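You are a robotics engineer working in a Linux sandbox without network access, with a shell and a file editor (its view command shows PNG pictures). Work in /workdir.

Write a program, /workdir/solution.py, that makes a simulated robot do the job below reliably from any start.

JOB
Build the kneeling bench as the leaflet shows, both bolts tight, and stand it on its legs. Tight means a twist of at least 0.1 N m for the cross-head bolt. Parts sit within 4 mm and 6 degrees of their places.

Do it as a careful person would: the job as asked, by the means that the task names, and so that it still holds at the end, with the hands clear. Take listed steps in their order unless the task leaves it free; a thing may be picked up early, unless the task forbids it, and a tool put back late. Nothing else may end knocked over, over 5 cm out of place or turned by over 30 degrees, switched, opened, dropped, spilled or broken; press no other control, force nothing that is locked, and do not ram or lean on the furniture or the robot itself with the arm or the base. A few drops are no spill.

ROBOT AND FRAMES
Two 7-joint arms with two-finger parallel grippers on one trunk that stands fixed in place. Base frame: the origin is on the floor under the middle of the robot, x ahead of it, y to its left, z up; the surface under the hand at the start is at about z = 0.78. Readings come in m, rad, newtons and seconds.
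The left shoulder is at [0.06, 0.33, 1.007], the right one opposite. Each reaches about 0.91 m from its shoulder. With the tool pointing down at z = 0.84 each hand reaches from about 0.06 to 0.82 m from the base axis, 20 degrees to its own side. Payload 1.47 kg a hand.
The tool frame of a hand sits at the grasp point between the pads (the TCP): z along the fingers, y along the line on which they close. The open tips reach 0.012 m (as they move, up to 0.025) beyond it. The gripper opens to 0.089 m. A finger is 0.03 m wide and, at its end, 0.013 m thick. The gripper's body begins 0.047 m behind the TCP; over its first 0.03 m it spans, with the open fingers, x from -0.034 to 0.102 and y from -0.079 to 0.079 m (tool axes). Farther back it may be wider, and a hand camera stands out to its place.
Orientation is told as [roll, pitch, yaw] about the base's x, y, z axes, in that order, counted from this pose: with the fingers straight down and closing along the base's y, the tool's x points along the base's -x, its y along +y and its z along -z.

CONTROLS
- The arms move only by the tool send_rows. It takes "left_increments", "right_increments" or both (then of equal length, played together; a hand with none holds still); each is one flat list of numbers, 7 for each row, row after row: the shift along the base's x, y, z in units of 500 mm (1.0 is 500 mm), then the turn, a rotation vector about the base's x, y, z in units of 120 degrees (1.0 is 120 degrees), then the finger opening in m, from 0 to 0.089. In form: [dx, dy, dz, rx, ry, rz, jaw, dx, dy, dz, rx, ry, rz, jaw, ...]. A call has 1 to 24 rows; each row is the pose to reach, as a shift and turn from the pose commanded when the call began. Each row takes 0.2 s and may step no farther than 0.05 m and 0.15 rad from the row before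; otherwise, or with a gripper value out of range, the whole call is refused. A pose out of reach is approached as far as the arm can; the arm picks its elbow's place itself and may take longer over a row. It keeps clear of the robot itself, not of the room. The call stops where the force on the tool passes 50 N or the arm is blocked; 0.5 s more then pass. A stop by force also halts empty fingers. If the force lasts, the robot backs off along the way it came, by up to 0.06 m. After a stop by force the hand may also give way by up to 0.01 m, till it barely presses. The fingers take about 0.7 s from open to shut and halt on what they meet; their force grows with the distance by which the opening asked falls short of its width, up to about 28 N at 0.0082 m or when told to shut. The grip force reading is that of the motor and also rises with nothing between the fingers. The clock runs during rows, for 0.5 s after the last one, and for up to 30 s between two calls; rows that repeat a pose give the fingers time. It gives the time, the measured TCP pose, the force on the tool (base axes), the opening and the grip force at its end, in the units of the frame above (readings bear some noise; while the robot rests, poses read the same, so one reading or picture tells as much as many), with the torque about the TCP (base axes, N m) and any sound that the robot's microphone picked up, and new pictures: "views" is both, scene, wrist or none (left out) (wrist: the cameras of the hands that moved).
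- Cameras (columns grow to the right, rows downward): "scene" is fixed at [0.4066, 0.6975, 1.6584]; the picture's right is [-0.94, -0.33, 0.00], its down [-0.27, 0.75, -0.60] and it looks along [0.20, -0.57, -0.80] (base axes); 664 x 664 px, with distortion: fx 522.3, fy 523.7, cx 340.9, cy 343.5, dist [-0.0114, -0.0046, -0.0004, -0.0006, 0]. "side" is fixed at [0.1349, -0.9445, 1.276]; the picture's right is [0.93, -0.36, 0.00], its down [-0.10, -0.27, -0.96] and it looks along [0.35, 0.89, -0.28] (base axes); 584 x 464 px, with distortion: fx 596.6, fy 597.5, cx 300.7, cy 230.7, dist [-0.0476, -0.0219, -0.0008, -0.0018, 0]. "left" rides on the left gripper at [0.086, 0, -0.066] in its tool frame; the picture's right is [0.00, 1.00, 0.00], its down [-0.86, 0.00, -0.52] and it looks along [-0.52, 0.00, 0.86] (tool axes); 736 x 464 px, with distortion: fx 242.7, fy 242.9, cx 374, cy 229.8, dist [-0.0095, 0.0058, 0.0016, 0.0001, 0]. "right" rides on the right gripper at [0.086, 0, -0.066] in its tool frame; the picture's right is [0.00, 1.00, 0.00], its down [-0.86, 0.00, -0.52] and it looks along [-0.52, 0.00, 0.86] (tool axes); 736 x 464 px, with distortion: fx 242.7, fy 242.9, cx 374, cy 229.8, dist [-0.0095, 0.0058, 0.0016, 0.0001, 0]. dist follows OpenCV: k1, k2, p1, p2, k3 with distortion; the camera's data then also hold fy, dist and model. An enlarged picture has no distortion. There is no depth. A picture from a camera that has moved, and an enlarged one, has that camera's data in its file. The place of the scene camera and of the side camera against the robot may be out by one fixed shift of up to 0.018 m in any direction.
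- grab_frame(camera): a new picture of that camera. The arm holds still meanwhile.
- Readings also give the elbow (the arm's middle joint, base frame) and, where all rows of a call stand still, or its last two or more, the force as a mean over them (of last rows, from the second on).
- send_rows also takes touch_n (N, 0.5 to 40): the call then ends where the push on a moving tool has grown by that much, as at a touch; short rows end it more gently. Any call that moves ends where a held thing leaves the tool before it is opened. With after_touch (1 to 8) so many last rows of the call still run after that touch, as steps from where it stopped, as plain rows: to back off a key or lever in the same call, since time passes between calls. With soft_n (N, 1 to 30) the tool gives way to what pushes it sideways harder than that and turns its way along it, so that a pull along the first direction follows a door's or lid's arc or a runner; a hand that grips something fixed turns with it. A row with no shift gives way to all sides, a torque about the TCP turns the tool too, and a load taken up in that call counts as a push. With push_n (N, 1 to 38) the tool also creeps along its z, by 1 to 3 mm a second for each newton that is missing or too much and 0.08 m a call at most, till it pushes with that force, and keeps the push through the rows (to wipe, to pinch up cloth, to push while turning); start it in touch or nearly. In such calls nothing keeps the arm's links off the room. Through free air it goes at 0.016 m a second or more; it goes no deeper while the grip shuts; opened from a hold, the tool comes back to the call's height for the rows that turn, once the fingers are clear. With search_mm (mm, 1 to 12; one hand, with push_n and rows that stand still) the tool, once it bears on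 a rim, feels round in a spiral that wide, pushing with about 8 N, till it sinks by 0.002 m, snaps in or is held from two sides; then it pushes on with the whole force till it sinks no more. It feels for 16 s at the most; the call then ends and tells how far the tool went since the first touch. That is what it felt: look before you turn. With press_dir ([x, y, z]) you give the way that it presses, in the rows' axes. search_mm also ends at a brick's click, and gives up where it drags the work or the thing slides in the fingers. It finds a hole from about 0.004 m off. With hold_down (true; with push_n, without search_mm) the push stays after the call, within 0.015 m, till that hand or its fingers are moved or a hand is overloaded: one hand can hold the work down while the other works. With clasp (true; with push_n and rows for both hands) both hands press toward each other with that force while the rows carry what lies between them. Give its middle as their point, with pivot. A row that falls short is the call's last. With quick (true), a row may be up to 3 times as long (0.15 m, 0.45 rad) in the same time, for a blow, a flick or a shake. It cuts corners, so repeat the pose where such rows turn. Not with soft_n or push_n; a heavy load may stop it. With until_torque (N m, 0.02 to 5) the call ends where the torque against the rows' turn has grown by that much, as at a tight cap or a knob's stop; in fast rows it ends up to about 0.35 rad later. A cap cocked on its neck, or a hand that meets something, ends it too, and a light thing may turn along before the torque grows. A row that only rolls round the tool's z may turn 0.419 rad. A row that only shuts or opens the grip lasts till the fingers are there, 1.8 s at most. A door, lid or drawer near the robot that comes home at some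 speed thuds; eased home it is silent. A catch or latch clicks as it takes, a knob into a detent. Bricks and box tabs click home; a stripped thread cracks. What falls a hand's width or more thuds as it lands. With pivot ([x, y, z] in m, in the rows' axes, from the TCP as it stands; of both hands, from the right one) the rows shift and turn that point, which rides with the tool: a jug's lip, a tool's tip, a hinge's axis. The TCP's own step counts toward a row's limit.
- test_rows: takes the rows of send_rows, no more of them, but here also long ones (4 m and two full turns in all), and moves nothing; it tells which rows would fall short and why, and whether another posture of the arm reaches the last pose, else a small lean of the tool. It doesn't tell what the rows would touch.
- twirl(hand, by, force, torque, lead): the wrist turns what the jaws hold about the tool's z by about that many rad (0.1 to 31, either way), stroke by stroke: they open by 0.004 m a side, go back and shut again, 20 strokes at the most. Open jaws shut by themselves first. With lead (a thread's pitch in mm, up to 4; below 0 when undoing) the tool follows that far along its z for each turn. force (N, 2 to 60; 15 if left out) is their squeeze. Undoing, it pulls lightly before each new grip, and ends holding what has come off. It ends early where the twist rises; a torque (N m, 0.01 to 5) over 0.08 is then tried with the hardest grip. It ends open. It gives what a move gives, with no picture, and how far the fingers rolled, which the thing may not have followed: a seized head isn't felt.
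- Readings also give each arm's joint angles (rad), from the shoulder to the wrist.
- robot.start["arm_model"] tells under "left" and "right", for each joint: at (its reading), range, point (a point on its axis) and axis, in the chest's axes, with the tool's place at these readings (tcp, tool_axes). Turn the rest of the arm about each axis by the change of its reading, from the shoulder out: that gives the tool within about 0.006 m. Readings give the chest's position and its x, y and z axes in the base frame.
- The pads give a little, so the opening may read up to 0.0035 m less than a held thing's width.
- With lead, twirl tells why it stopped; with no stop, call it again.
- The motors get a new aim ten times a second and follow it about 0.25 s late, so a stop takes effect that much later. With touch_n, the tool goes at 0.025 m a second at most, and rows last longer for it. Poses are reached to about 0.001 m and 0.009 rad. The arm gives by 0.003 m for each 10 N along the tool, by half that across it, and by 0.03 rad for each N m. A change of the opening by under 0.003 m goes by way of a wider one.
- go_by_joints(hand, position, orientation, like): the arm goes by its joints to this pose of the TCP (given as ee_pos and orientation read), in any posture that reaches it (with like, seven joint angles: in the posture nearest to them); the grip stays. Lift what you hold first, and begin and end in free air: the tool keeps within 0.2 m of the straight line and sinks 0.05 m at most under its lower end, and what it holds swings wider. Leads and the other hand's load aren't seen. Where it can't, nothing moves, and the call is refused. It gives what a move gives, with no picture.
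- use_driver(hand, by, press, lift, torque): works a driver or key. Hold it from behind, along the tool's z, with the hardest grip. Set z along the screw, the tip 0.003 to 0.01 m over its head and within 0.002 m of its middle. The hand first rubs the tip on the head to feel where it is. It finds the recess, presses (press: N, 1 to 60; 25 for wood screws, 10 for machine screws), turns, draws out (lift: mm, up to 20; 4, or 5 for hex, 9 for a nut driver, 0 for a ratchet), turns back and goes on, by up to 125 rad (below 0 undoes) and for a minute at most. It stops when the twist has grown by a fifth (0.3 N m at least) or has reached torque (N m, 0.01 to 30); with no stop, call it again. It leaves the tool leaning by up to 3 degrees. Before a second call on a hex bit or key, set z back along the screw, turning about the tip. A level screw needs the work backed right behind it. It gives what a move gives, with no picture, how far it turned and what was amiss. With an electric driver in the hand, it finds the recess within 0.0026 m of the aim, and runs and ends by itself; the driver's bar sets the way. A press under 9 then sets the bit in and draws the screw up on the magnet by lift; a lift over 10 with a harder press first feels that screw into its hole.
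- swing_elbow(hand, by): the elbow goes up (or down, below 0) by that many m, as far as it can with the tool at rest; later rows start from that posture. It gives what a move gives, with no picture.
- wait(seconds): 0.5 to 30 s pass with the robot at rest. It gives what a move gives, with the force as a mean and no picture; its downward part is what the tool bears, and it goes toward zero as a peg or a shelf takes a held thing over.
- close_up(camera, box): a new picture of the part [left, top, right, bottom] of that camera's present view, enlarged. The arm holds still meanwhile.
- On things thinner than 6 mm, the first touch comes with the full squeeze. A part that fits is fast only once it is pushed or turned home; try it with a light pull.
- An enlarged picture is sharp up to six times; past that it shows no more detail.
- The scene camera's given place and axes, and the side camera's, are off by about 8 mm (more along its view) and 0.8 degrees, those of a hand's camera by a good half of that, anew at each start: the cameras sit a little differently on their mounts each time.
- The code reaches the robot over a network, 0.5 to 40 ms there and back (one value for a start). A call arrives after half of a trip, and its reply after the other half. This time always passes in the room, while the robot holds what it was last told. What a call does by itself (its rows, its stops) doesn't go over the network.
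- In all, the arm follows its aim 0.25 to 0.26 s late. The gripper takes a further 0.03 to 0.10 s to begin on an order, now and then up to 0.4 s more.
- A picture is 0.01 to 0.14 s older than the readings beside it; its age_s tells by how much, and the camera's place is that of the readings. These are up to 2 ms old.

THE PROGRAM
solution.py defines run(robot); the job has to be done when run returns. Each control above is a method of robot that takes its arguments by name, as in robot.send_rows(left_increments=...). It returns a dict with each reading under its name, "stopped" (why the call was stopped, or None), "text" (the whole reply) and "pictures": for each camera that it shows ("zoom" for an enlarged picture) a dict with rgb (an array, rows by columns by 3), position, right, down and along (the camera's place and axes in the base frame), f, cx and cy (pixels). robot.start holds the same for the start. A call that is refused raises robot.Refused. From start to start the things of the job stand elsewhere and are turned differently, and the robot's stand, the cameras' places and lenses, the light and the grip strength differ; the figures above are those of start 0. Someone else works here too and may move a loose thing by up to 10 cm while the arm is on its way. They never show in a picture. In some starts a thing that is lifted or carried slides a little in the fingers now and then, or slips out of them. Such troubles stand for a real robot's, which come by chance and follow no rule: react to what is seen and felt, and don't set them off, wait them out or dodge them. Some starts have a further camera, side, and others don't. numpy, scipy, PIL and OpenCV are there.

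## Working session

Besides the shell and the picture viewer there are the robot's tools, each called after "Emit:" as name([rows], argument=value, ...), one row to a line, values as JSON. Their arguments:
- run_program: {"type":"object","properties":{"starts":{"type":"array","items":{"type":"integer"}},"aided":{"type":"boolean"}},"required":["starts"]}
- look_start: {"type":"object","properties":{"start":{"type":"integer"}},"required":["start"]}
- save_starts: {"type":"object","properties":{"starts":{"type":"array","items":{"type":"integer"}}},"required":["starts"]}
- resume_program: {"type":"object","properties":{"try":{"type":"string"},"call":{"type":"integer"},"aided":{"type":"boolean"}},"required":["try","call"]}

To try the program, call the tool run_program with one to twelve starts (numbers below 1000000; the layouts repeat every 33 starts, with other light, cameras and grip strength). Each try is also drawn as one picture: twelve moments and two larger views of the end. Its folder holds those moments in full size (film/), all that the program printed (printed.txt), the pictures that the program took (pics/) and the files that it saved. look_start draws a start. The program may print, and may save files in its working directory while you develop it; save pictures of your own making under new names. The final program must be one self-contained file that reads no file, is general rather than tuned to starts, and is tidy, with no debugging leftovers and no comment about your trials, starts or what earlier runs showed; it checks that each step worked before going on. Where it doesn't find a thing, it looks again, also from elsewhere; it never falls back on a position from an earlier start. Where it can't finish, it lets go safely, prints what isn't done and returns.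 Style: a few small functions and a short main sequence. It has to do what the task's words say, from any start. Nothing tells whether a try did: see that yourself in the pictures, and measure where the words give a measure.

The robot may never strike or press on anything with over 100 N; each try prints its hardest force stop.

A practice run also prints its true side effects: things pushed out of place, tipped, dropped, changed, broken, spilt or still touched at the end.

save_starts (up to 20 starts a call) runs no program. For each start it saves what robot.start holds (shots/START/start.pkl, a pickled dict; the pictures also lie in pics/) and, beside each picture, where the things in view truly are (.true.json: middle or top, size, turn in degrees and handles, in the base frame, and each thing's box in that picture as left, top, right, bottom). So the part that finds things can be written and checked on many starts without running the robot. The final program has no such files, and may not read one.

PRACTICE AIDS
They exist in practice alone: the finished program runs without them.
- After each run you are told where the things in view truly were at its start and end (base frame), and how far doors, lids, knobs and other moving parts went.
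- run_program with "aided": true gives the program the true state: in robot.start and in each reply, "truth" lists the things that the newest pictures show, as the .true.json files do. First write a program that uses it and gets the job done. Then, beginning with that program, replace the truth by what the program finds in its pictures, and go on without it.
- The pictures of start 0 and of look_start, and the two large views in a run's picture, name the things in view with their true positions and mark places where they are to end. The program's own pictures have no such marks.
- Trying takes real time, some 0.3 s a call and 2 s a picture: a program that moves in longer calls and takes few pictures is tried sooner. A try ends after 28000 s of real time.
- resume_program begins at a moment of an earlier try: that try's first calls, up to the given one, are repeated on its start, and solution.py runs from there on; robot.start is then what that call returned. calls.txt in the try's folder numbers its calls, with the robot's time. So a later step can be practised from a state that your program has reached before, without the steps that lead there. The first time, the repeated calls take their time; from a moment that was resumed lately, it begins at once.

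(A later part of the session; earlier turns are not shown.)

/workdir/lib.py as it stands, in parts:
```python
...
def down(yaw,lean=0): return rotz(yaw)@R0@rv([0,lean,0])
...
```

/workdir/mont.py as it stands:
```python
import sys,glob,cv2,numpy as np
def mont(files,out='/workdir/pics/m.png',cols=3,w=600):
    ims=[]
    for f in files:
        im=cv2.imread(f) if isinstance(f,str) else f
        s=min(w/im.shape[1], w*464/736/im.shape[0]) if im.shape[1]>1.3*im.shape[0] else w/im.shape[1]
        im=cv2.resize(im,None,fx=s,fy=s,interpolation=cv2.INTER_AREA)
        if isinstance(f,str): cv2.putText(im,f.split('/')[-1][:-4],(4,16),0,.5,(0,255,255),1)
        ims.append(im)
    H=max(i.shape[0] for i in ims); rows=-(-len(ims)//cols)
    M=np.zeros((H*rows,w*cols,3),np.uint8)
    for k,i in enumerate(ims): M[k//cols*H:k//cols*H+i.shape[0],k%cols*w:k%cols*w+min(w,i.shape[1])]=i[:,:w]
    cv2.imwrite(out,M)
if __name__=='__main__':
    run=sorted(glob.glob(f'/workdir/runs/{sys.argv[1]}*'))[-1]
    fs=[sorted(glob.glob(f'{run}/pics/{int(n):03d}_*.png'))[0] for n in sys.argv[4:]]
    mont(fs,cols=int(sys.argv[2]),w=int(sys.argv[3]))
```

View /workdir/pics/m.png

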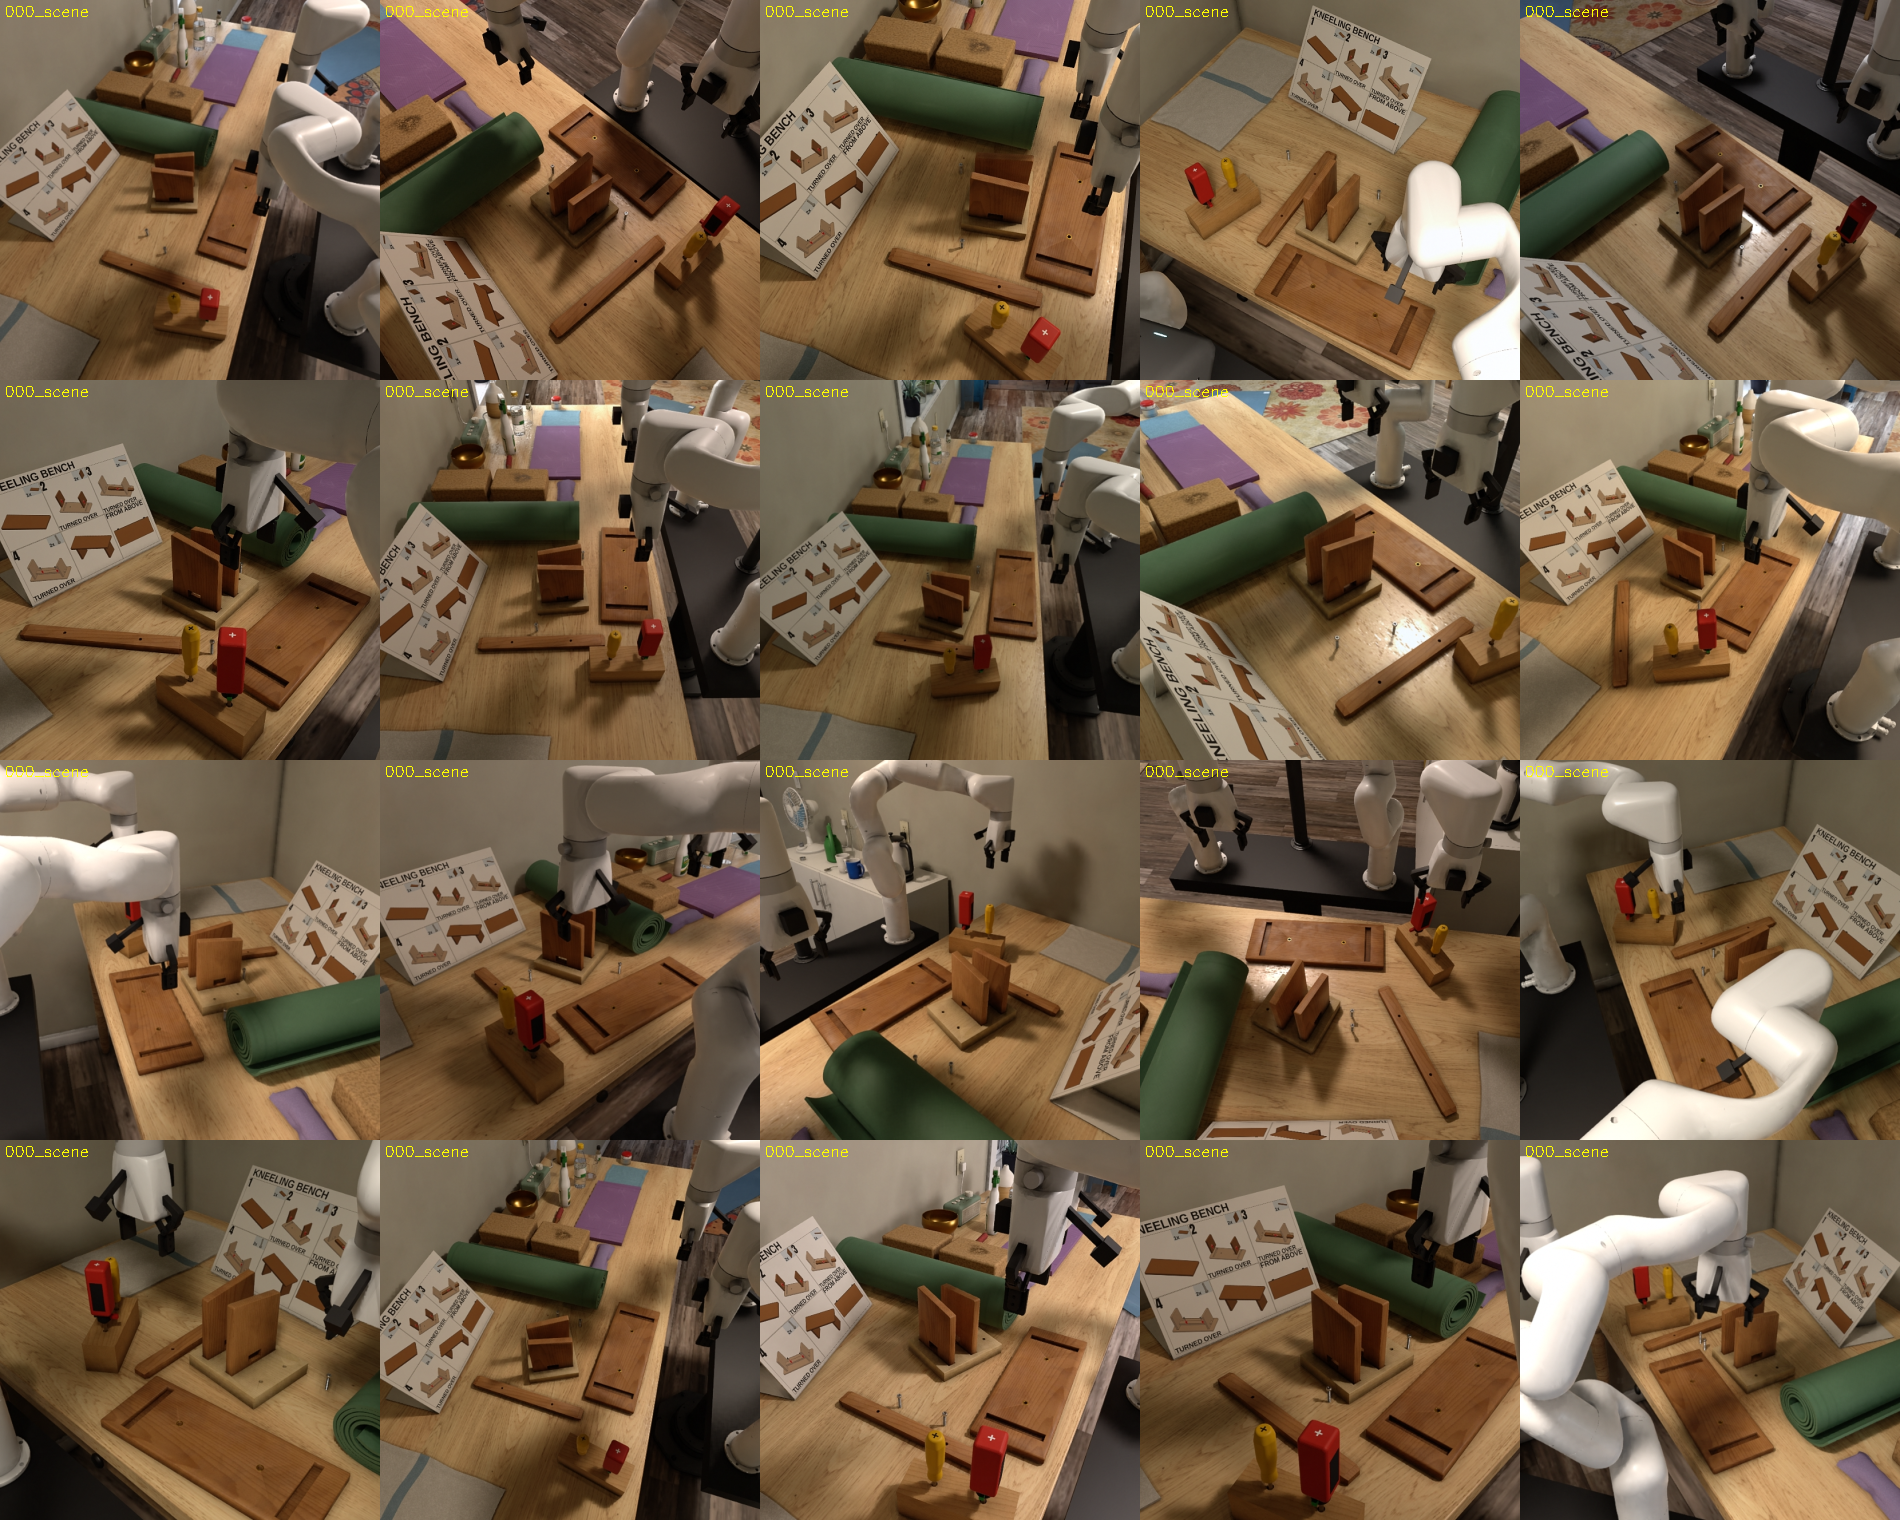

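```bash
cd /workdir && df -h . | tail -1 && du -sh runs && ls runs/017_start6 runs/017_start6/pics | head -40 && cat runs/017_start6/log.txt | cut -c1-330 | head -30; tail -5 runs/017_start6/calls.txt | cut -c1-250
```

```text
/dev/vda        252G  1.9G   80G   3% /
369M	runs
runs/017_start6:
calls.txt
film
film.png
log.txt
pics
printed.txt
solution.py

runs/017_start6/pics:
214_scene.json
214_scene.png
215_left.json
215_left.png
216_right.json
216_right.png
217_side.json
217_side.png
226_left.json
226_left.png
229_scene.json
229_scene.png
232_zoom.json
232_zoom.png
233_scene.json
233_scene.png
234_zoom.json
234_zoom.png
237_scene.json
237_scene.png
239_zoom.json
239_zoom.png
243_scene.json
243_scene.png
245_zoom.json
245_zoom.png
249_scene.json
249_scene.png
251_zoom.json
251_zoom.png
driver l 246.6 [0.3594, 0.4154, 0.9622] [-0.003, 0.003, -3.121] F [-0.02, -0.08, 0.16] M [0.0, 0.02, 0.0] jaw 0.042 27.8 q [ 0.5 -0.7 -0.6  2.5 -0.4  1.2  0.1]
[([0.361, -0.023, 0.818], 177.0, 0), ([0.36, 0.415, 1.139], 1.0, 0), ([0.36, 0.416, 1.035], 0.1, None)]
[([0.361, -0.023, 0.818], 177.0, 0), ([0.36, -0.022, 0.996], 1.0, 0), ([0.359, -0.022, 0.892], 0.1, None)]
drv l 297.2 [0.3596, -0.0226, 1.0043] [0.0, 0.011, -3.122] F [0.4, -0.3, -3.1] M [-0.01, -0.01, 0.01] jaw 0.042 27.5 q [ 0.7 -0.1  0.1  2.  -0.   1.2  0.9] turned: 0.0 stopped: it turns freely and follows no thread
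[([0.361, -0.023, 0.812], -179.0, 0), ([0.359, -0.022, 0.984], 1.0, 0), ([0.36, -0.022, 0.88], -5501.1, None)]
drv l 352.6 [0.3619, -0.0214, 1.0041] [0.005, 0.0, -3.117] F [0.5, 0.0, -3.0] M [-0.02, 0.01, -0.03] jaw 0.042 28.1 q [ 0.7 -0.   0.2  2.   0.   1.2  0.9] stops so far: 1, the hardest at 50 N stopped: the force on the tool passed its limit at 50 N (the readings are from after the stop); the commanded pose is now the measured one
[([0.36, -0.022, 0.812], 178.0, 0), ([0.361, -0.021, 0.984], 1.0, 1), ([0.36, -0.022, 0.88], -9737.8, None)]
drv l 377.4 [0.3601, -0.0224, 1.0035] [-0.005, 0.003, -3.124] F [0.5, 0.4, -3.4] M [-0.01, 0.0, -0.02] jaw 0.042 28.6 q [ 0.7 -0.   0.2  2.   0.   1.2  0.9] stops so far: 2, the hardest at 50 N stopped: the force on the tool passed its limit at 50 N (the readings are from after the stop); the commanded pose is now the measured o
[([0.359, -0.022, 0.812], 178.0, 0), ([0.359, -0.022, 0.983], 1.0, 0), ([0.359, -0.022, 0.879], -10793.0, None)]
back l 393.5 [0.3598, 0.4161, 0.9596] [0.0, 0.002, -3.126] F [-0.4, 0.2, -1.9] M [-0.03, 0.0, 0.0] jaw 0.042 28.1 q [ 0.4 -0.7 -0.6  2.6 -0.4  1.2  0.1] stops so far: 2, the hardest at 50 N stopped in row 17 (left hand): touch
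[([0.359, -0.022, 0.812], 178.0, 0), ([0.361, 0.416, 0.939], 1.0, 1), ([0.359, 0.416, 0.835], -10811.4, None)]
220 389.2 s close_up
221 393.5 s send_rows
222 394.4 s send_rows
223 396.3 s send_rows
224 396.4 s grab_frame
```

```bash
cd /workdir && python -c "
import mont,glob
fs=[]
for r,sel in (('008',[-7,-6,-5]),('011',[-8,-5,-3]),('012',[-6,-4,-2]),('017',[1,2,3])):
    f=[x for x in sorted(glob.glob(f'runs/{r}_start6/pics/*.png')) if 'scene' not in x and '/000_' not in x]
    fs+=[f[k] for k in sel if abs(k)<len(f)]
mont.mont(fs,cols=3,w=560)"
```

```text
(no output)
```

View /workdir/pics/m.png

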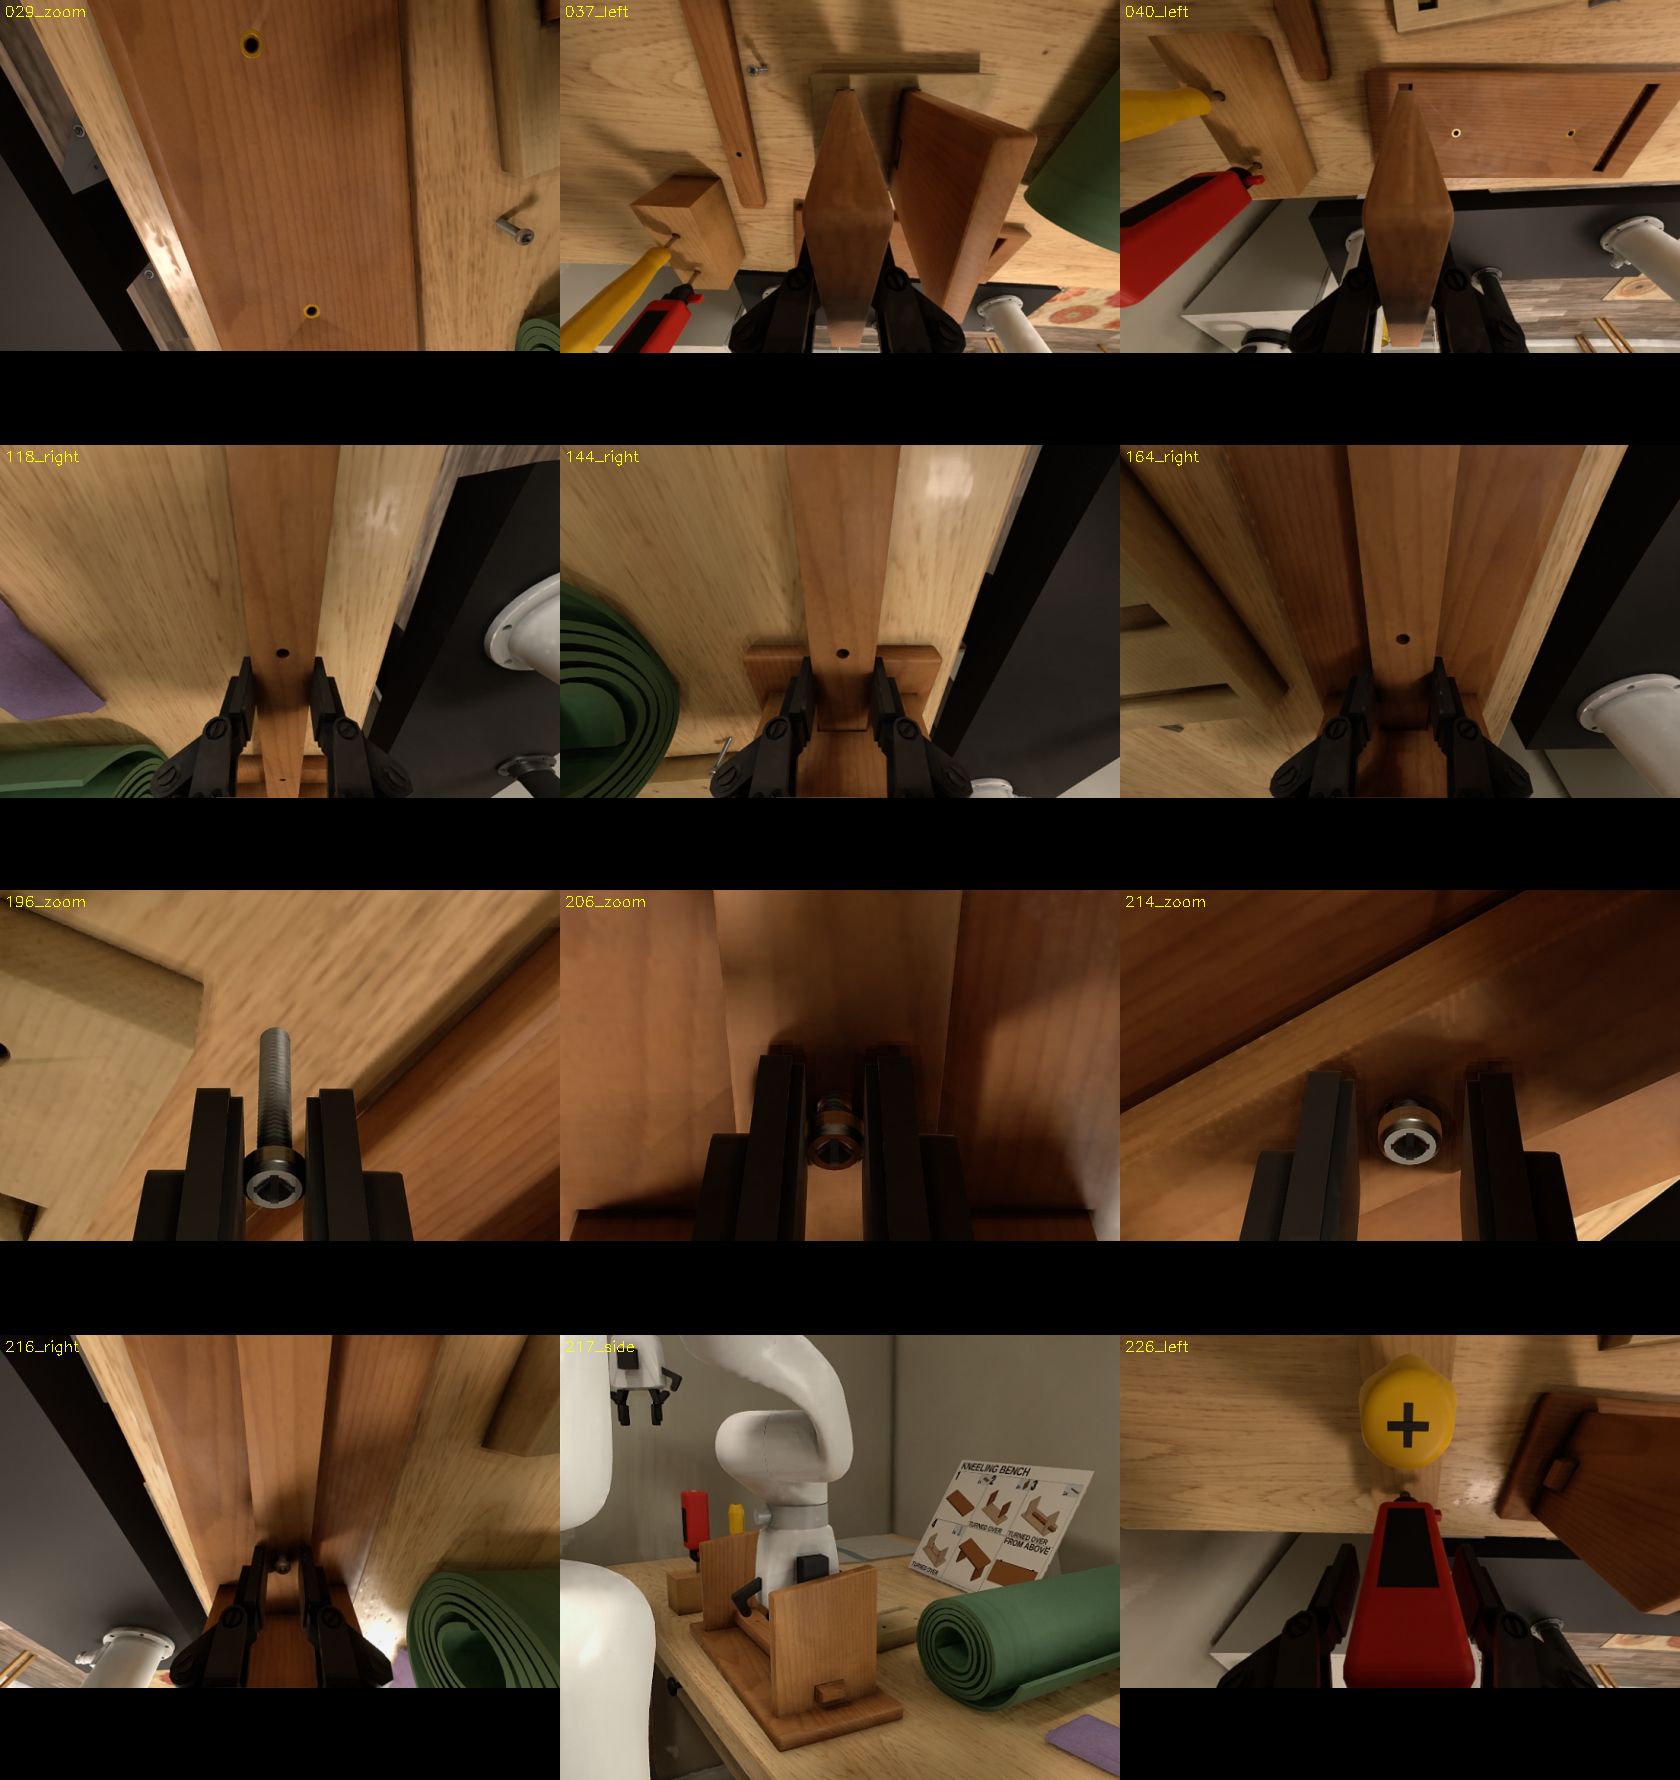

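```bash
cd /workdir && cp core.py old_core.py && mkdir -p old && cp src/*.py old/ && rm src/*.py && cat > src/a_geometry.py <<'EOF'
"""Builds the kneeling bench (legs, locking bar, two bolts) and stands it on its legs."""
import itertools
from collections import namedtuple

import cv2
import numpy as np
from scipy import ndimage
from scipy.optimize import least_squares
from scipy.spatial import ConvexHull
from scipy.spatial.transform import Rotation

TABLE = 0.78
X, Y, UP = np.eye(3)


class Trouble(Exception):
    """A step did not work out."""


# ---------------------------------------------------------------- geometry (m, rad)

def turn(vector):
    return Rotation.from_rotvec(vector).as_matrix()


def turn_vector(matrix):
    return Rotation.from_matrix(matrix).as_rotvec()


def length(vectors):
    return np.linalg.norm(vectors, axis=-1)


def unit(vectors):
    return vectors / np.maximum(length(vectors), 1e-12)[..., None]


def wrap(angle):
    return (angle + np.pi) % (2 * np.pi) - np.pi


def heading(vector):
    return np.arctan2(vector[1], vector[0])


def at_height(point, z):
    return np.array([point[0], point[1], z])


class Pose:
    """A rigid frame; pose @ pose chains frames and pose @ points maps points out of it."""

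    def __init__(self, p=(0, 0, 0), R=np.eye(3)):
        self.p, self.R = np.array(p, float), np.array(R, float)

    def __matmul__(self, other):
        if isinstance(other, Pose):
            return Pose(self @ other.p, self.R @ other.R)
        return np.asarray(other, float) @ self.R.T + self.p

    def __add__(self, shift):
        return Pose(self.p + shift, self.R)

    x = property(lambda self: self.R[:, 0])
    y = property(lambda self: self.R[:, 1])
    z = property(lambda self: self.R[:, 2])
    inv = property(lambda self: Pose(-self.p @ self.R, self.R.T))

    def at_height(self, z):
        return Pose(at_height(self.p, z), self.R)

    def turned(self, vector, pivot):
        R = turn(vector)
        return Pose(pivot + R @ (self.p - pivot), R @ self.R)

    def near(self, other, tolerance):
        return length(self.p - other.p) < tolerance and length(turn_vector(self.R @ other.R.T)) < 6 * tolerance


def flat(point=(0, 0, 0), yaw=0.0):
    return Pose(point, turn(UP * yaw))


def glide(start, goal, speed, spin=0.0, pivot=None):
    """Poses, one a row, from start to goal; spin is the part of the turn made about the vertical."""
    swing = turn_vector(goal.R @ (turn(UP * spin) @ start.R).T)
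    arm = np.zeros(3) if pivot is None else start.inv @ pivot
    shift, angle = goal @ arm - start @ arm, abs(spin) + length(swing)
    rows = max((length(shift) + angle * length(arm)) / (0.2 * speed), angle / min(0.13, speed), 1e-3)
    steps = np.ones(int(np.ceil(rows)))
    if len(steps) > 2:
        steps = np.r_[0.4, steps, 0.4]
    parts = np.cumsum(steps)[:, None] / steps.sum()
    turns = turn(parts * swing) @ turn(parts * UP * spin) @ start.R
    return [Pose(start @ arm + part * shift - R @ arm, R) for part, R in zip(parts, turns)]


def box(*limits):
    """A box as its middle and three half edges, from its limits (or half sizes) along x, y and z."""
    limits = np.array([limit if np.ndim(limit) else (-limit, limit) for limit in limits], float)
    return np.vstack([limits.mean(1), np.diag(np.abs(limits[:, 1] - limits[:, 0]) / 2)])


def placed(boxes, pose):
    boxes = np.reshape(boxes, (-1, 4, 3)) @ pose.R.T
    boxes[:, 0] += pose.p
    return boxes


def gaps(movers, obstacles):
    """For each obstacle box, how far it is at least from the nearest moving box (at most 0.05)."""
    apart = movers[:, None, 0] - obstacles[None, :, 0]
    spans = np.abs(movers[:, 1:]).sum(1)[:, None] + np.abs(obstacles[:, 1:]).sum(1)[None]
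    i, j = np.nonzero((np.abs(apart) - spans).max(2) < 0.05)
    edges = np.concatenate([movers[i, 1:], obstacles[j, 1:]], 1)
    across = np.cross(edges[:, :3, None], edges[:, None, 3:]).reshape(-1, 9, 3)
    axes = unit(np.concatenate([edges, across + 1e-9 * edges[:, :1]], 1))
    between = np.abs(axes @ apart[i, j, :, None])[..., 0] - np.abs(axes @ edges.transpose(0, 2, 1)).sum(2)
    result = np.full(len(obstacles), 0.05)
    np.minimum.at(result, j, between.max(1))
    return result

EOF
cat > src/b_parts.py <<'EOF'

# ---------------------------------------------------------------- the things of the job

def rounded(corners, radius):
    """The hull of a convex body with its edges rounded off."""
    corners = np.array(corners, float)
    cores = corners - radius * np.sign(corners - corners.mean(0))
    ball = unit(np.array([d for d in itertools.product((-1, 0, 1), repeat=3) if any(d)], float))
    return ConvexHull((cores[:, None] + radius * ball).reshape(-1, 3))


def block(shape, radius):
    return rounded(shape[0] + np.array(list(itertools.product((-1, 1), repeat=3))) @ shape[1:], radius)


def rod(radius, *heights):
    angles = np.linspace(0, 2 * np.pi, 20, endpoint=False)
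    return ConvexHull([(radius * np.cos(a), radius * np.sin(a), z) for a in angles for z in heights])


# boxes: for keeping clear; hulls: for outlines; turns: like poses about z; width and jaw: at and before a grip.
Kind = namedtuple("Kind", "name boxes hulls turns width jaw", defaults=((), 1, 0.0, 0.0))

# The seat's frame lies on its upturned face, x to the robot's left and y toward the robot.
SEAT_BOX, BAR_BOX = box(0.21, 0.08, (-0.02, 0)), box(0.183, 0.018, 0.009)
DRIVER_BOX = box(0.021, 0.021, (0.086, 0.22))
LEG_CORNERS = [(x, y, z) for x in (-0.009, 0.009) for y, z in ((-0.065, 0), (0.065, 0), (0.065, 0.156), (-0.065, 0.174))]
SEAT = Kind("seat", [SEAT_BOX], [block(SEAT_BOX, 0.003)])
LEG = Kind("leg", [box(0.009, 0.065, (0, 0.174))], [rounded(LEG_CORNERS, 0.002)], 1, 0.018, 0.04)
BAR = Kind("locking bar", [BAR_BOX], [block(BAR_BOX, 0.002)], 2, 0.036, 0.052)
BOLT = Kind("bolt", [box(0.0045, 0.0045, (-0.039, 0))], [rod(0.0055, -0.004, 0), rod(0.003, -0.039, -0.004)],
            24, 0.011, 0.024)
DRIVER = Kind("electric driver", [DRIVER_BOX, box(0.008, 0.008, (0, 0.086))], [block(DRIVER_BOX, 0.004)],
              4, 0.042, 0.066)
HAND_DRIVER = Kind("hand driver", [box(0.016, 0.016, (0, 0.19))])
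TOOL_BLOCK = Kind("tool block", [box(0.095, 0.035, (0, 0.07))])
HOLDER = Kind("leg holder", [box(0.095, 0.08, (0, 0.03))])
MAT = Kind("mat", [box(0.3, 0.065, (0, 0.125))])
TABLE_TOP = Kind("table", [box(1.5, 1.5, (-0.1, 0))])

SEAT_TOP, LEG_FOOT, DRIVER_TIP = TABLE + 0.02, TABLE + 0.014, TABLE + 0.006
SLOT_DEPTH, LEG_FACE = 0.012, 0.009
SLOTS = np.array([[-0.16, 0, -SLOT_DEPTH], [0.16, 0, -SLOT_DEPTH]])
INSERTS = np.array([[-0.085, 0, 0], [0.085, 0, 0]])
BAR_HOLES = INSERTS + UP * 0.009
MORTISE, BAR_RESTS = 0.020, 0.019
BOLT_LOOSE, BOLT_TIGHT, RECESS = 0.0375, 0.032, 0.004


class Part:
    """A thing on the table, or one that rides on a carrier: a hand or the seat."""

    def __init__(self, kind, pose):
        self.kind = kind
        self.put(pose)

    def put(self, pose, carrier=None):
        self.carrier, self.local = carrier, carrier.pose.inv @ pose if carrier else pose

    pose = property(lambda self: self.carrier.pose @ self.local if self.carrier else self.local)
    boxes = property(lambda self: placed(self.kind.boxes, self.pose))

    def goes_with(self, thing):
        return thing is self or thing is self.carrier or (isinstance(self.carrier, Part) and self.carrier.goes_with(thing))

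    def alike(self, pose):
        """The poses in which the part looks and fits the same as in this one."""
        return [pose @ flat(yaw=2 * np.pi * k / self.kind.turns) for k in range(self.kind.turns)]

EOF
cat > src/c_robot.py <<'EOF'

# ---------------------------------------------------------------- the robot
# Tool axes: z along the fingers, y along their closing, x toward the hand's camera.

DOWNWARD = np.diag([-1.0, 1.0, -1.0])
MOUNT = np.array([0.0864, 0.0, -0.0661])
SHOULDERS = {"left": np.array([0.06, 0.33, 1.007]), "right": np.array([0.06, -0.33, 1.007])}
UPPER_ARM, FOREARM, WRIST_LENGTH, WRIST_OFFSET = 0.298, 0.351, 0.247, 0.076
OPEN, FINGERTIP, FINGER_HALF = 0.089, 0.0245, 0.016


def tool_down(point, yaw, lean=0.0):
    """Fingers down with the camera toward yaw; lean tips the fingers toward the camera's side."""
    return Pose(point, turn(UP * (yaw + np.pi)) @ DOWNWARD @ turn(Y * lean))


def tool_yaw(pose):
    """The camera's side of the tool, once the tool is swung straight down."""
    swing = unit(np.cross(pose.z, -UP)) * np.arccos(np.clip(-pose.z[2], -1, 1))
    return heading(turn(swing) @ pose.x)


def gripper_boxes(jaw):
    boxes = [box(0.036, 0.054, (-0.155, -0.047)), box((-0.062, -0.035), 0.019, (-0.125, -0.083)),
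             box((0.035, 0.113), 0.02, (-0.135, -0.066)), box(0.046, 0.046, (-0.3, -0.155))]
    for thick, along in ((0.013, (-0.015, FINGERTIP)), (0.027, (-0.05, -0.015)), (0.036, (-0.09, -0.047))):
        boxes += [box(FINGER_HALF, (side * jaw / 2, side * (jaw / 2 + thick)), along) for side in (-1, 1)]
    return np.array(boxes)


class View:
    """A picture and its camera."""

    def __init__(self, picture, shift=np.zeros(3), fix=np.zeros(6)):
        self.rgb = picture["rgb"]
        axes = np.array([picture["right"], picture["down"], picture["along"]]).T
        self.mounted = Pose(picture["position"] - shift, Rotation.from_matrix(axes).as_matrix())
        self.f = np.array([picture["f"], picture.get("fy", picture["f"])])
        self.centre = np.array([picture["cx"], picture["cy"]])
        self.dist = picture.get("dist", np.zeros(5))
        self.size = np.array(self.rgb.shape[1::-1])
        self.adjust(fix)

    def adjust(self, fix):
        self.camera = self.mounted @ Pose(fix[:3], turn(fix[3:]))

    def pixels(self, points):
        local = (np.asarray(points) - self.camera.p) @ self.camera.R
        n = np.clip(local[..., :2] / np.maximum(local[..., 2:], 1e-6), -2.5, 2.5)
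        k1, k2, p1, p2, k3 = self.dist
        a, b = n[..., 0], n[..., 1]
        r2 = np.minimum(a * a + b * b, 4.0)
        skew = np.stack([2 * p1 * a * b + p2 * (r2 + 2 * a * a), p1 * (r2 + 2 * b * b) + 2 * p2 * a * b], -1)
        return (n * (1 + r2 * (k1 + r2 * (k2 + r2 * k3)))[..., None] + skew) * self.f + self.centre

    def shows(self, points):
        pixels = self.pixels(points)
        return np.all((pixels >= 1) & (pixels < self.size - 2), axis=-1)

    def sample(self, image, points, outside=np.nan):
        """The image's values at a two-dimensional array of points in the room."""
        grid = self.pixels(points).astype(np.float32)
        return cv2.remap(image, grid[..., 0], grid[..., 1], cv2.INTER_LINEAR,
                         borderMode=cv2.BORDER_CONSTANT, borderValue=(outside,) * 3)


class Hand:
    """One arm with its gripper and camera."""

    def __init__(self, rig, side):
        self.rig, self.side, self.shoulder = rig, side, SHOULDERS[side]
        self.sign = 1 if side == "left" else -1
        self.jaw, self.fix, self.shifts = min(self.opening, OPEN), np.zeros(6), []
        self.lens = View(rig.reading["pictures"][side])
        self.mount = Pose(MOUNT, self.pose.R.T @ self.lens.camera.R)
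        self.rest = tool_down([0.3, self.sign * 0.55, 1.15], self.sign * 1.0)

    def read(self, name):
        return np.array(self.rig.reading[f"{self.side}_{name}"])

    opening = property(lambda self: float(self.read("opening")))
    other = property(lambda self: next(hand for hand in self.rig.hands if hand is not self))
    held = property(lambda self: next((part for part in self.rig.parts if part.carrier is self), None))

    @property
    def pose(self):
        return Pose(self.read("ee_pos"), Rotation.from_euler("xyz", self.read("orientation")).as_matrix() @ DOWNWARD)

    def wrist(self, pose):
        """The wrist joint's place, counted from the shoulder."""
        arm = pose.p - WRIST_LENGTH * pose.z - self.shoulder
        return arm - WRIST_OFFSET * unit(arm - (arm @ pose.z) * pose.z)

    def roll(self, pose):
        """About the last joint's angle at a pose: 0 with the camera on the far side."""
        return wrap(tool_yaw(pose) - heading(self.wrist(pose)))

    def spare_reach(self, pose):
        """How far the wrist is from the nearer of its outer and inner limits."""
        distance = length(self.wrist(pose))
        return min(UPPER_ARM + FOREARM - distance, distance - 0.14)

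    def drawn_in(self, pose, spare=0.02):
        """The pose, brought level toward the shoulder until it is in reach."""
        while length(self.wrist(pose)) > UPPER_ARM + FOREARM - spare and length(self.wrist(pose)[:2]) > 0.1:
            pose = pose + -0.005 * unit(at_height(self.wrist(pose), 0))
        return pose

    def boxes(self, pose, jaw):
        """The room that the gripper and the forearm take up, with the elbow only half raised."""
        wrist = self.wrist(pose)
        along = (UPPER_ARM ** 2 - FOREARM ** 2 + wrist @ wrist) / (2 * length(wrist))
        elbow = along * unit(wrist) + UP * 0.5 * np.sqrt(max(UPPER_ARM ** 2 - along ** 2, 0))
        half, side = (wrist - elbow) / 2, unit(np.cross(wrist - elbow, UP + 1e-6))
        forearm = [self.shoulder + elbow + half, half, 0.045 * side, 0.045 * np.cross(unit(half), side)]
        return np.concatenate([placed(gripper_boxes(jaw), pose), [forearm]])

    def spin_to(self, goal):
        """The turn about the vertical to a goal that stays within the last joint's range."""
        joint = self.sign * self.read("joint angles")[6]
        roll = joint + wrap(self.roll(self.pose) - joint)
        return self.roll(goal) - roll + wrap(heading(self.wrist(goal)) - heading(self.wrist(self.pose)))

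    def rows(self, poses):
        now = self.pose
        return {f"{self.side}_increments": [
            float(value) for pose in poses for value in
            (*(pose.p - now.p) / 0.5, *turn_vector(pose.R @ now.R.T) / np.radians(120), self.jaw)]}

    def follow(self, poses, **options):
        """Play the poses; true if a touch ended them. Any other stop is trouble."""
        while poses:
            count = 1
            while count < min(24, len(poses)) and length(turn_vector(poses[count].R @ self.pose.R.T)) < 2.9:
                count += 1
            stopped = self.rig.call("send_rows", **self.rows(poses[:count]), **options)["stopped"]
            if stopped and "touch_n" in options and "as much as was asked" in stopped:
                return True
            if stopped or not ("push_n" in options or self.pose.near(poses[count - 1], 0.008)):
                raise Trouble(f"the {self.side} arm stopped: {stopped or 'out of reach'}")
            poses = poses[count:]
            if poses:
                poses = glide(self.pose, poses[0], 0.24)[:-1] + poses
        return False

    def move(self, goal, speed=0.1, pivot=None, **options):
        return self.follow(glide(self.pose, goal, speed, pivot=pivot), **options)

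    def shift(self, offset, speed=0.1, **options):
        return self.move(self.pose + offset, speed, **options)

    def settle(self, goal, tolerance=0.0007):
        """Go to a nearby pose and take out what is left between it and the measured one."""
        for _ in range(4):
            if not self.pose.near(goal, tolerance):
                self.move(goal, 0.06)

    def grip(self, jaw):
        self.jaw = jaw
        self.follow([self.pose])

    def look(self, points=None, margin=0.0):
        """A picture from this hand, enlarged round the points if there are any."""
        if points is None:
            picture = self.rig.robot.grab_frame(camera=self.side)["pictures"][self.side]
        else:
            self.lens.camera, size = self.pose @ self.mount, self.lens.size
            pixels = self.lens.pixels(np.atleast_2d(points))
            pad = margin * self.lens.f[0] / length(np.atleast_2d(points) - self.lens.camera.p)[:, None]
            low, high = (pixels - pad).min(0), (pixels + pad).max(0)
            half = np.clip(((high - low) / size).max(), 1 / 6, 0.98) * size / 2
            middle = np.clip((low + high) / 2, half, size - half)
            corners = [int(value) for value in (*(middle - half), *(middle + half))]
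            picture = self.rig.robot.close_up(camera=self.side, box=corners)["pictures"]["zoom"]
        self.shifts.append(picture["position"] - self.pose @ MOUNT)
        return View(picture, np.median(self.shifts[-15:], axis=0), self.fix)


class Rig:
    """The robot with its latest readings, and the things that it knows of."""

    def __init__(self, robot):
        self.robot, self.reading = robot, robot.start
        self.hands = [Hand(self, side) for side in SHOULDERS]
        self.parts = [Part(TABLE_TOP, flat(UP * TABLE))]

    def call(self, name, **arguments):
        self.reading = getattr(self.robot, name)(**arguments)
        return self.reading

    def all(self, kind):
        return [part for part in self.parts if part.kind is kind]

    def one(self, kind):
        return self.all(kind)[0]

    def boxes(self, without=None):
        """The boxes of all things but those that go with a hand or part."""
        return np.concatenate([part.boxes for part in self.parts if not (without and part.goes_with(without))])

    def riders(self, carrier):
        """The boxes of all that goes with a hand or part, in its own frame."""
        boxes = [part.boxes for part in self.parts if part.goes_with(carrier)]
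        return placed(np.concatenate(boxes or [np.zeros((0, 4, 3))]), carrier.pose.inv)

EOF
grep -h "stopped" runs/008_start6/log.txt runs/011_start6/log.txt | cut -c150-500 | head -3; grep -h -m2 "touch_n" runs/011_start6/solution.py runs/012_start6/solution.py runs/010_start6/solution.py | cut -c1-250; cat runs/019_start6/solution.py | tail -22; cut -c1-200 runs/019_start6/log.txt | head -30
```

```text
  0.3] stopped in row 8 (left hand): touch
    R.shift(-UP*.036,.02,touch_n=4); show(R,'in'); log(R.force()); R.look(H,.03); tp()
    P=[bench(seat,t,clear)@grip for t in np.linspace(a,b,n+1)[1:]]
    for k in range(0,n,6):
        s=h.follow(P[k:k+6]); show(h,'swing'); truth(h.rig,'seat')
        if s: break
def run(robot):
    rig,L,R,seat=resume6(robot)
    park(L); seat=flat([.364,.063,.8],np.radians(86))
    h=R; h.jaw=.05
    g=tool_down(seat@[0,0,.004+.0245],heading(-seat.x)); go(h,g); h.grip(0); show(h,'bar')
    grip=seat.inv@h.pose
    swing(h,seat,grip,0,np.radians(92)); zoom(rig,'side',seat.p,200)
    h.shift(-UP*.03,.02,touch_n=6); show(h,'down'); h.grip(.06); show(h,'open'); truth(rig,'seat','leg')
    h.shift(-h.aim.z*.04,.05); zoom(rig,'side',seat.p,200)
    h.shift(UP*.2); show(h,'up')
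    b=bench(seat,np.radians(95.3),0)
    t=[t for t in truth(rig,'seat')][0]; b=b+(np.array(t['centre'])-b@[0,0,-.01])
    grip=Pose([0,-.08+.032,-.01],np.array([[-1,0,0],[0,0,1],[0,1,0]]).T); g=b@grip; log(g.R)
    h.jaw=.045; h.move(g+(-g.z*.12)); show(h,'over'); h.look(); h.move(g,.08); h.grip(0); show(h,'edge')
    swing(h,seat,grip,np.radians(95.3),np.radians(190)); zoom(rig,'side',seat.p,200)
    h.shift(-UP*.03,.02,touch_n=6); show(h,'down'); h.grip(.05); show(h,'open'); truth(rig,'seat','leg')
    h.shift(-h.aim.z*.07,.05); show(h,'back'); zoom(rig,'side',seat.p,200)
    h.shift(UP*.15)
bar r 396.0 [0.3645, 0.0633, 0.8287] [0.0, -0.003, 1.503] F [1.57, -0.09, 0.22] M [0.1, -0.05, 0.0] jaw 0.036 27.4 q [ 0.3  0.4  0.7  2.1 -0.3  0.8  2.8] stops so far: 1, the hardest at 50 N
[  0.05   0.12 -10.69]
swing r 401.3 [0.3746, 0.0634, 0.8696] [-0.417, -0.003, 1.504] F [0.8, 0.3, -11.4] M [0.02, 0.03, 0.04] jaw 0.036 27.9 q [ 2.3  0.6 -1.4  2.3  0.4  0.6  2.4] stops so far: 1, the hardest at 50 N
   TRUTH [('seat', [0.39, 0.062, 0.834], -94.0, 24)]
swing r 403.6 [0.3908, 0.0607, 0.8839] [-0.836, 0.003, 1.503] F [-0.2, -1.1, -11.5] M [0.06, 0.07, -0.08] jaw 0.036 28.0 q [ 2.5  0.9 -1.4  2.4  0.2  0.3  2.7] stops so far: 1, the hardest at 50 N
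   TRUTH [('seat', [0.419, 0.058, 0.857], -94.0, 48)]
swing r 404.4 [0.3908, 0.061, 0.8843] [-0.836, 0.002, 1.505] F [-0.5, -0.9, -10.5] M [0.01, 0.05, 0.01] jaw 0.036 28.1 q [ 2.5  0.9 -1.4  2.4  0.2  0.3  2.7] right hand out of reach, approached as far
   TRUTH [('seat', [0.419, 0.058, 0.858], -94.0, 48)]
```

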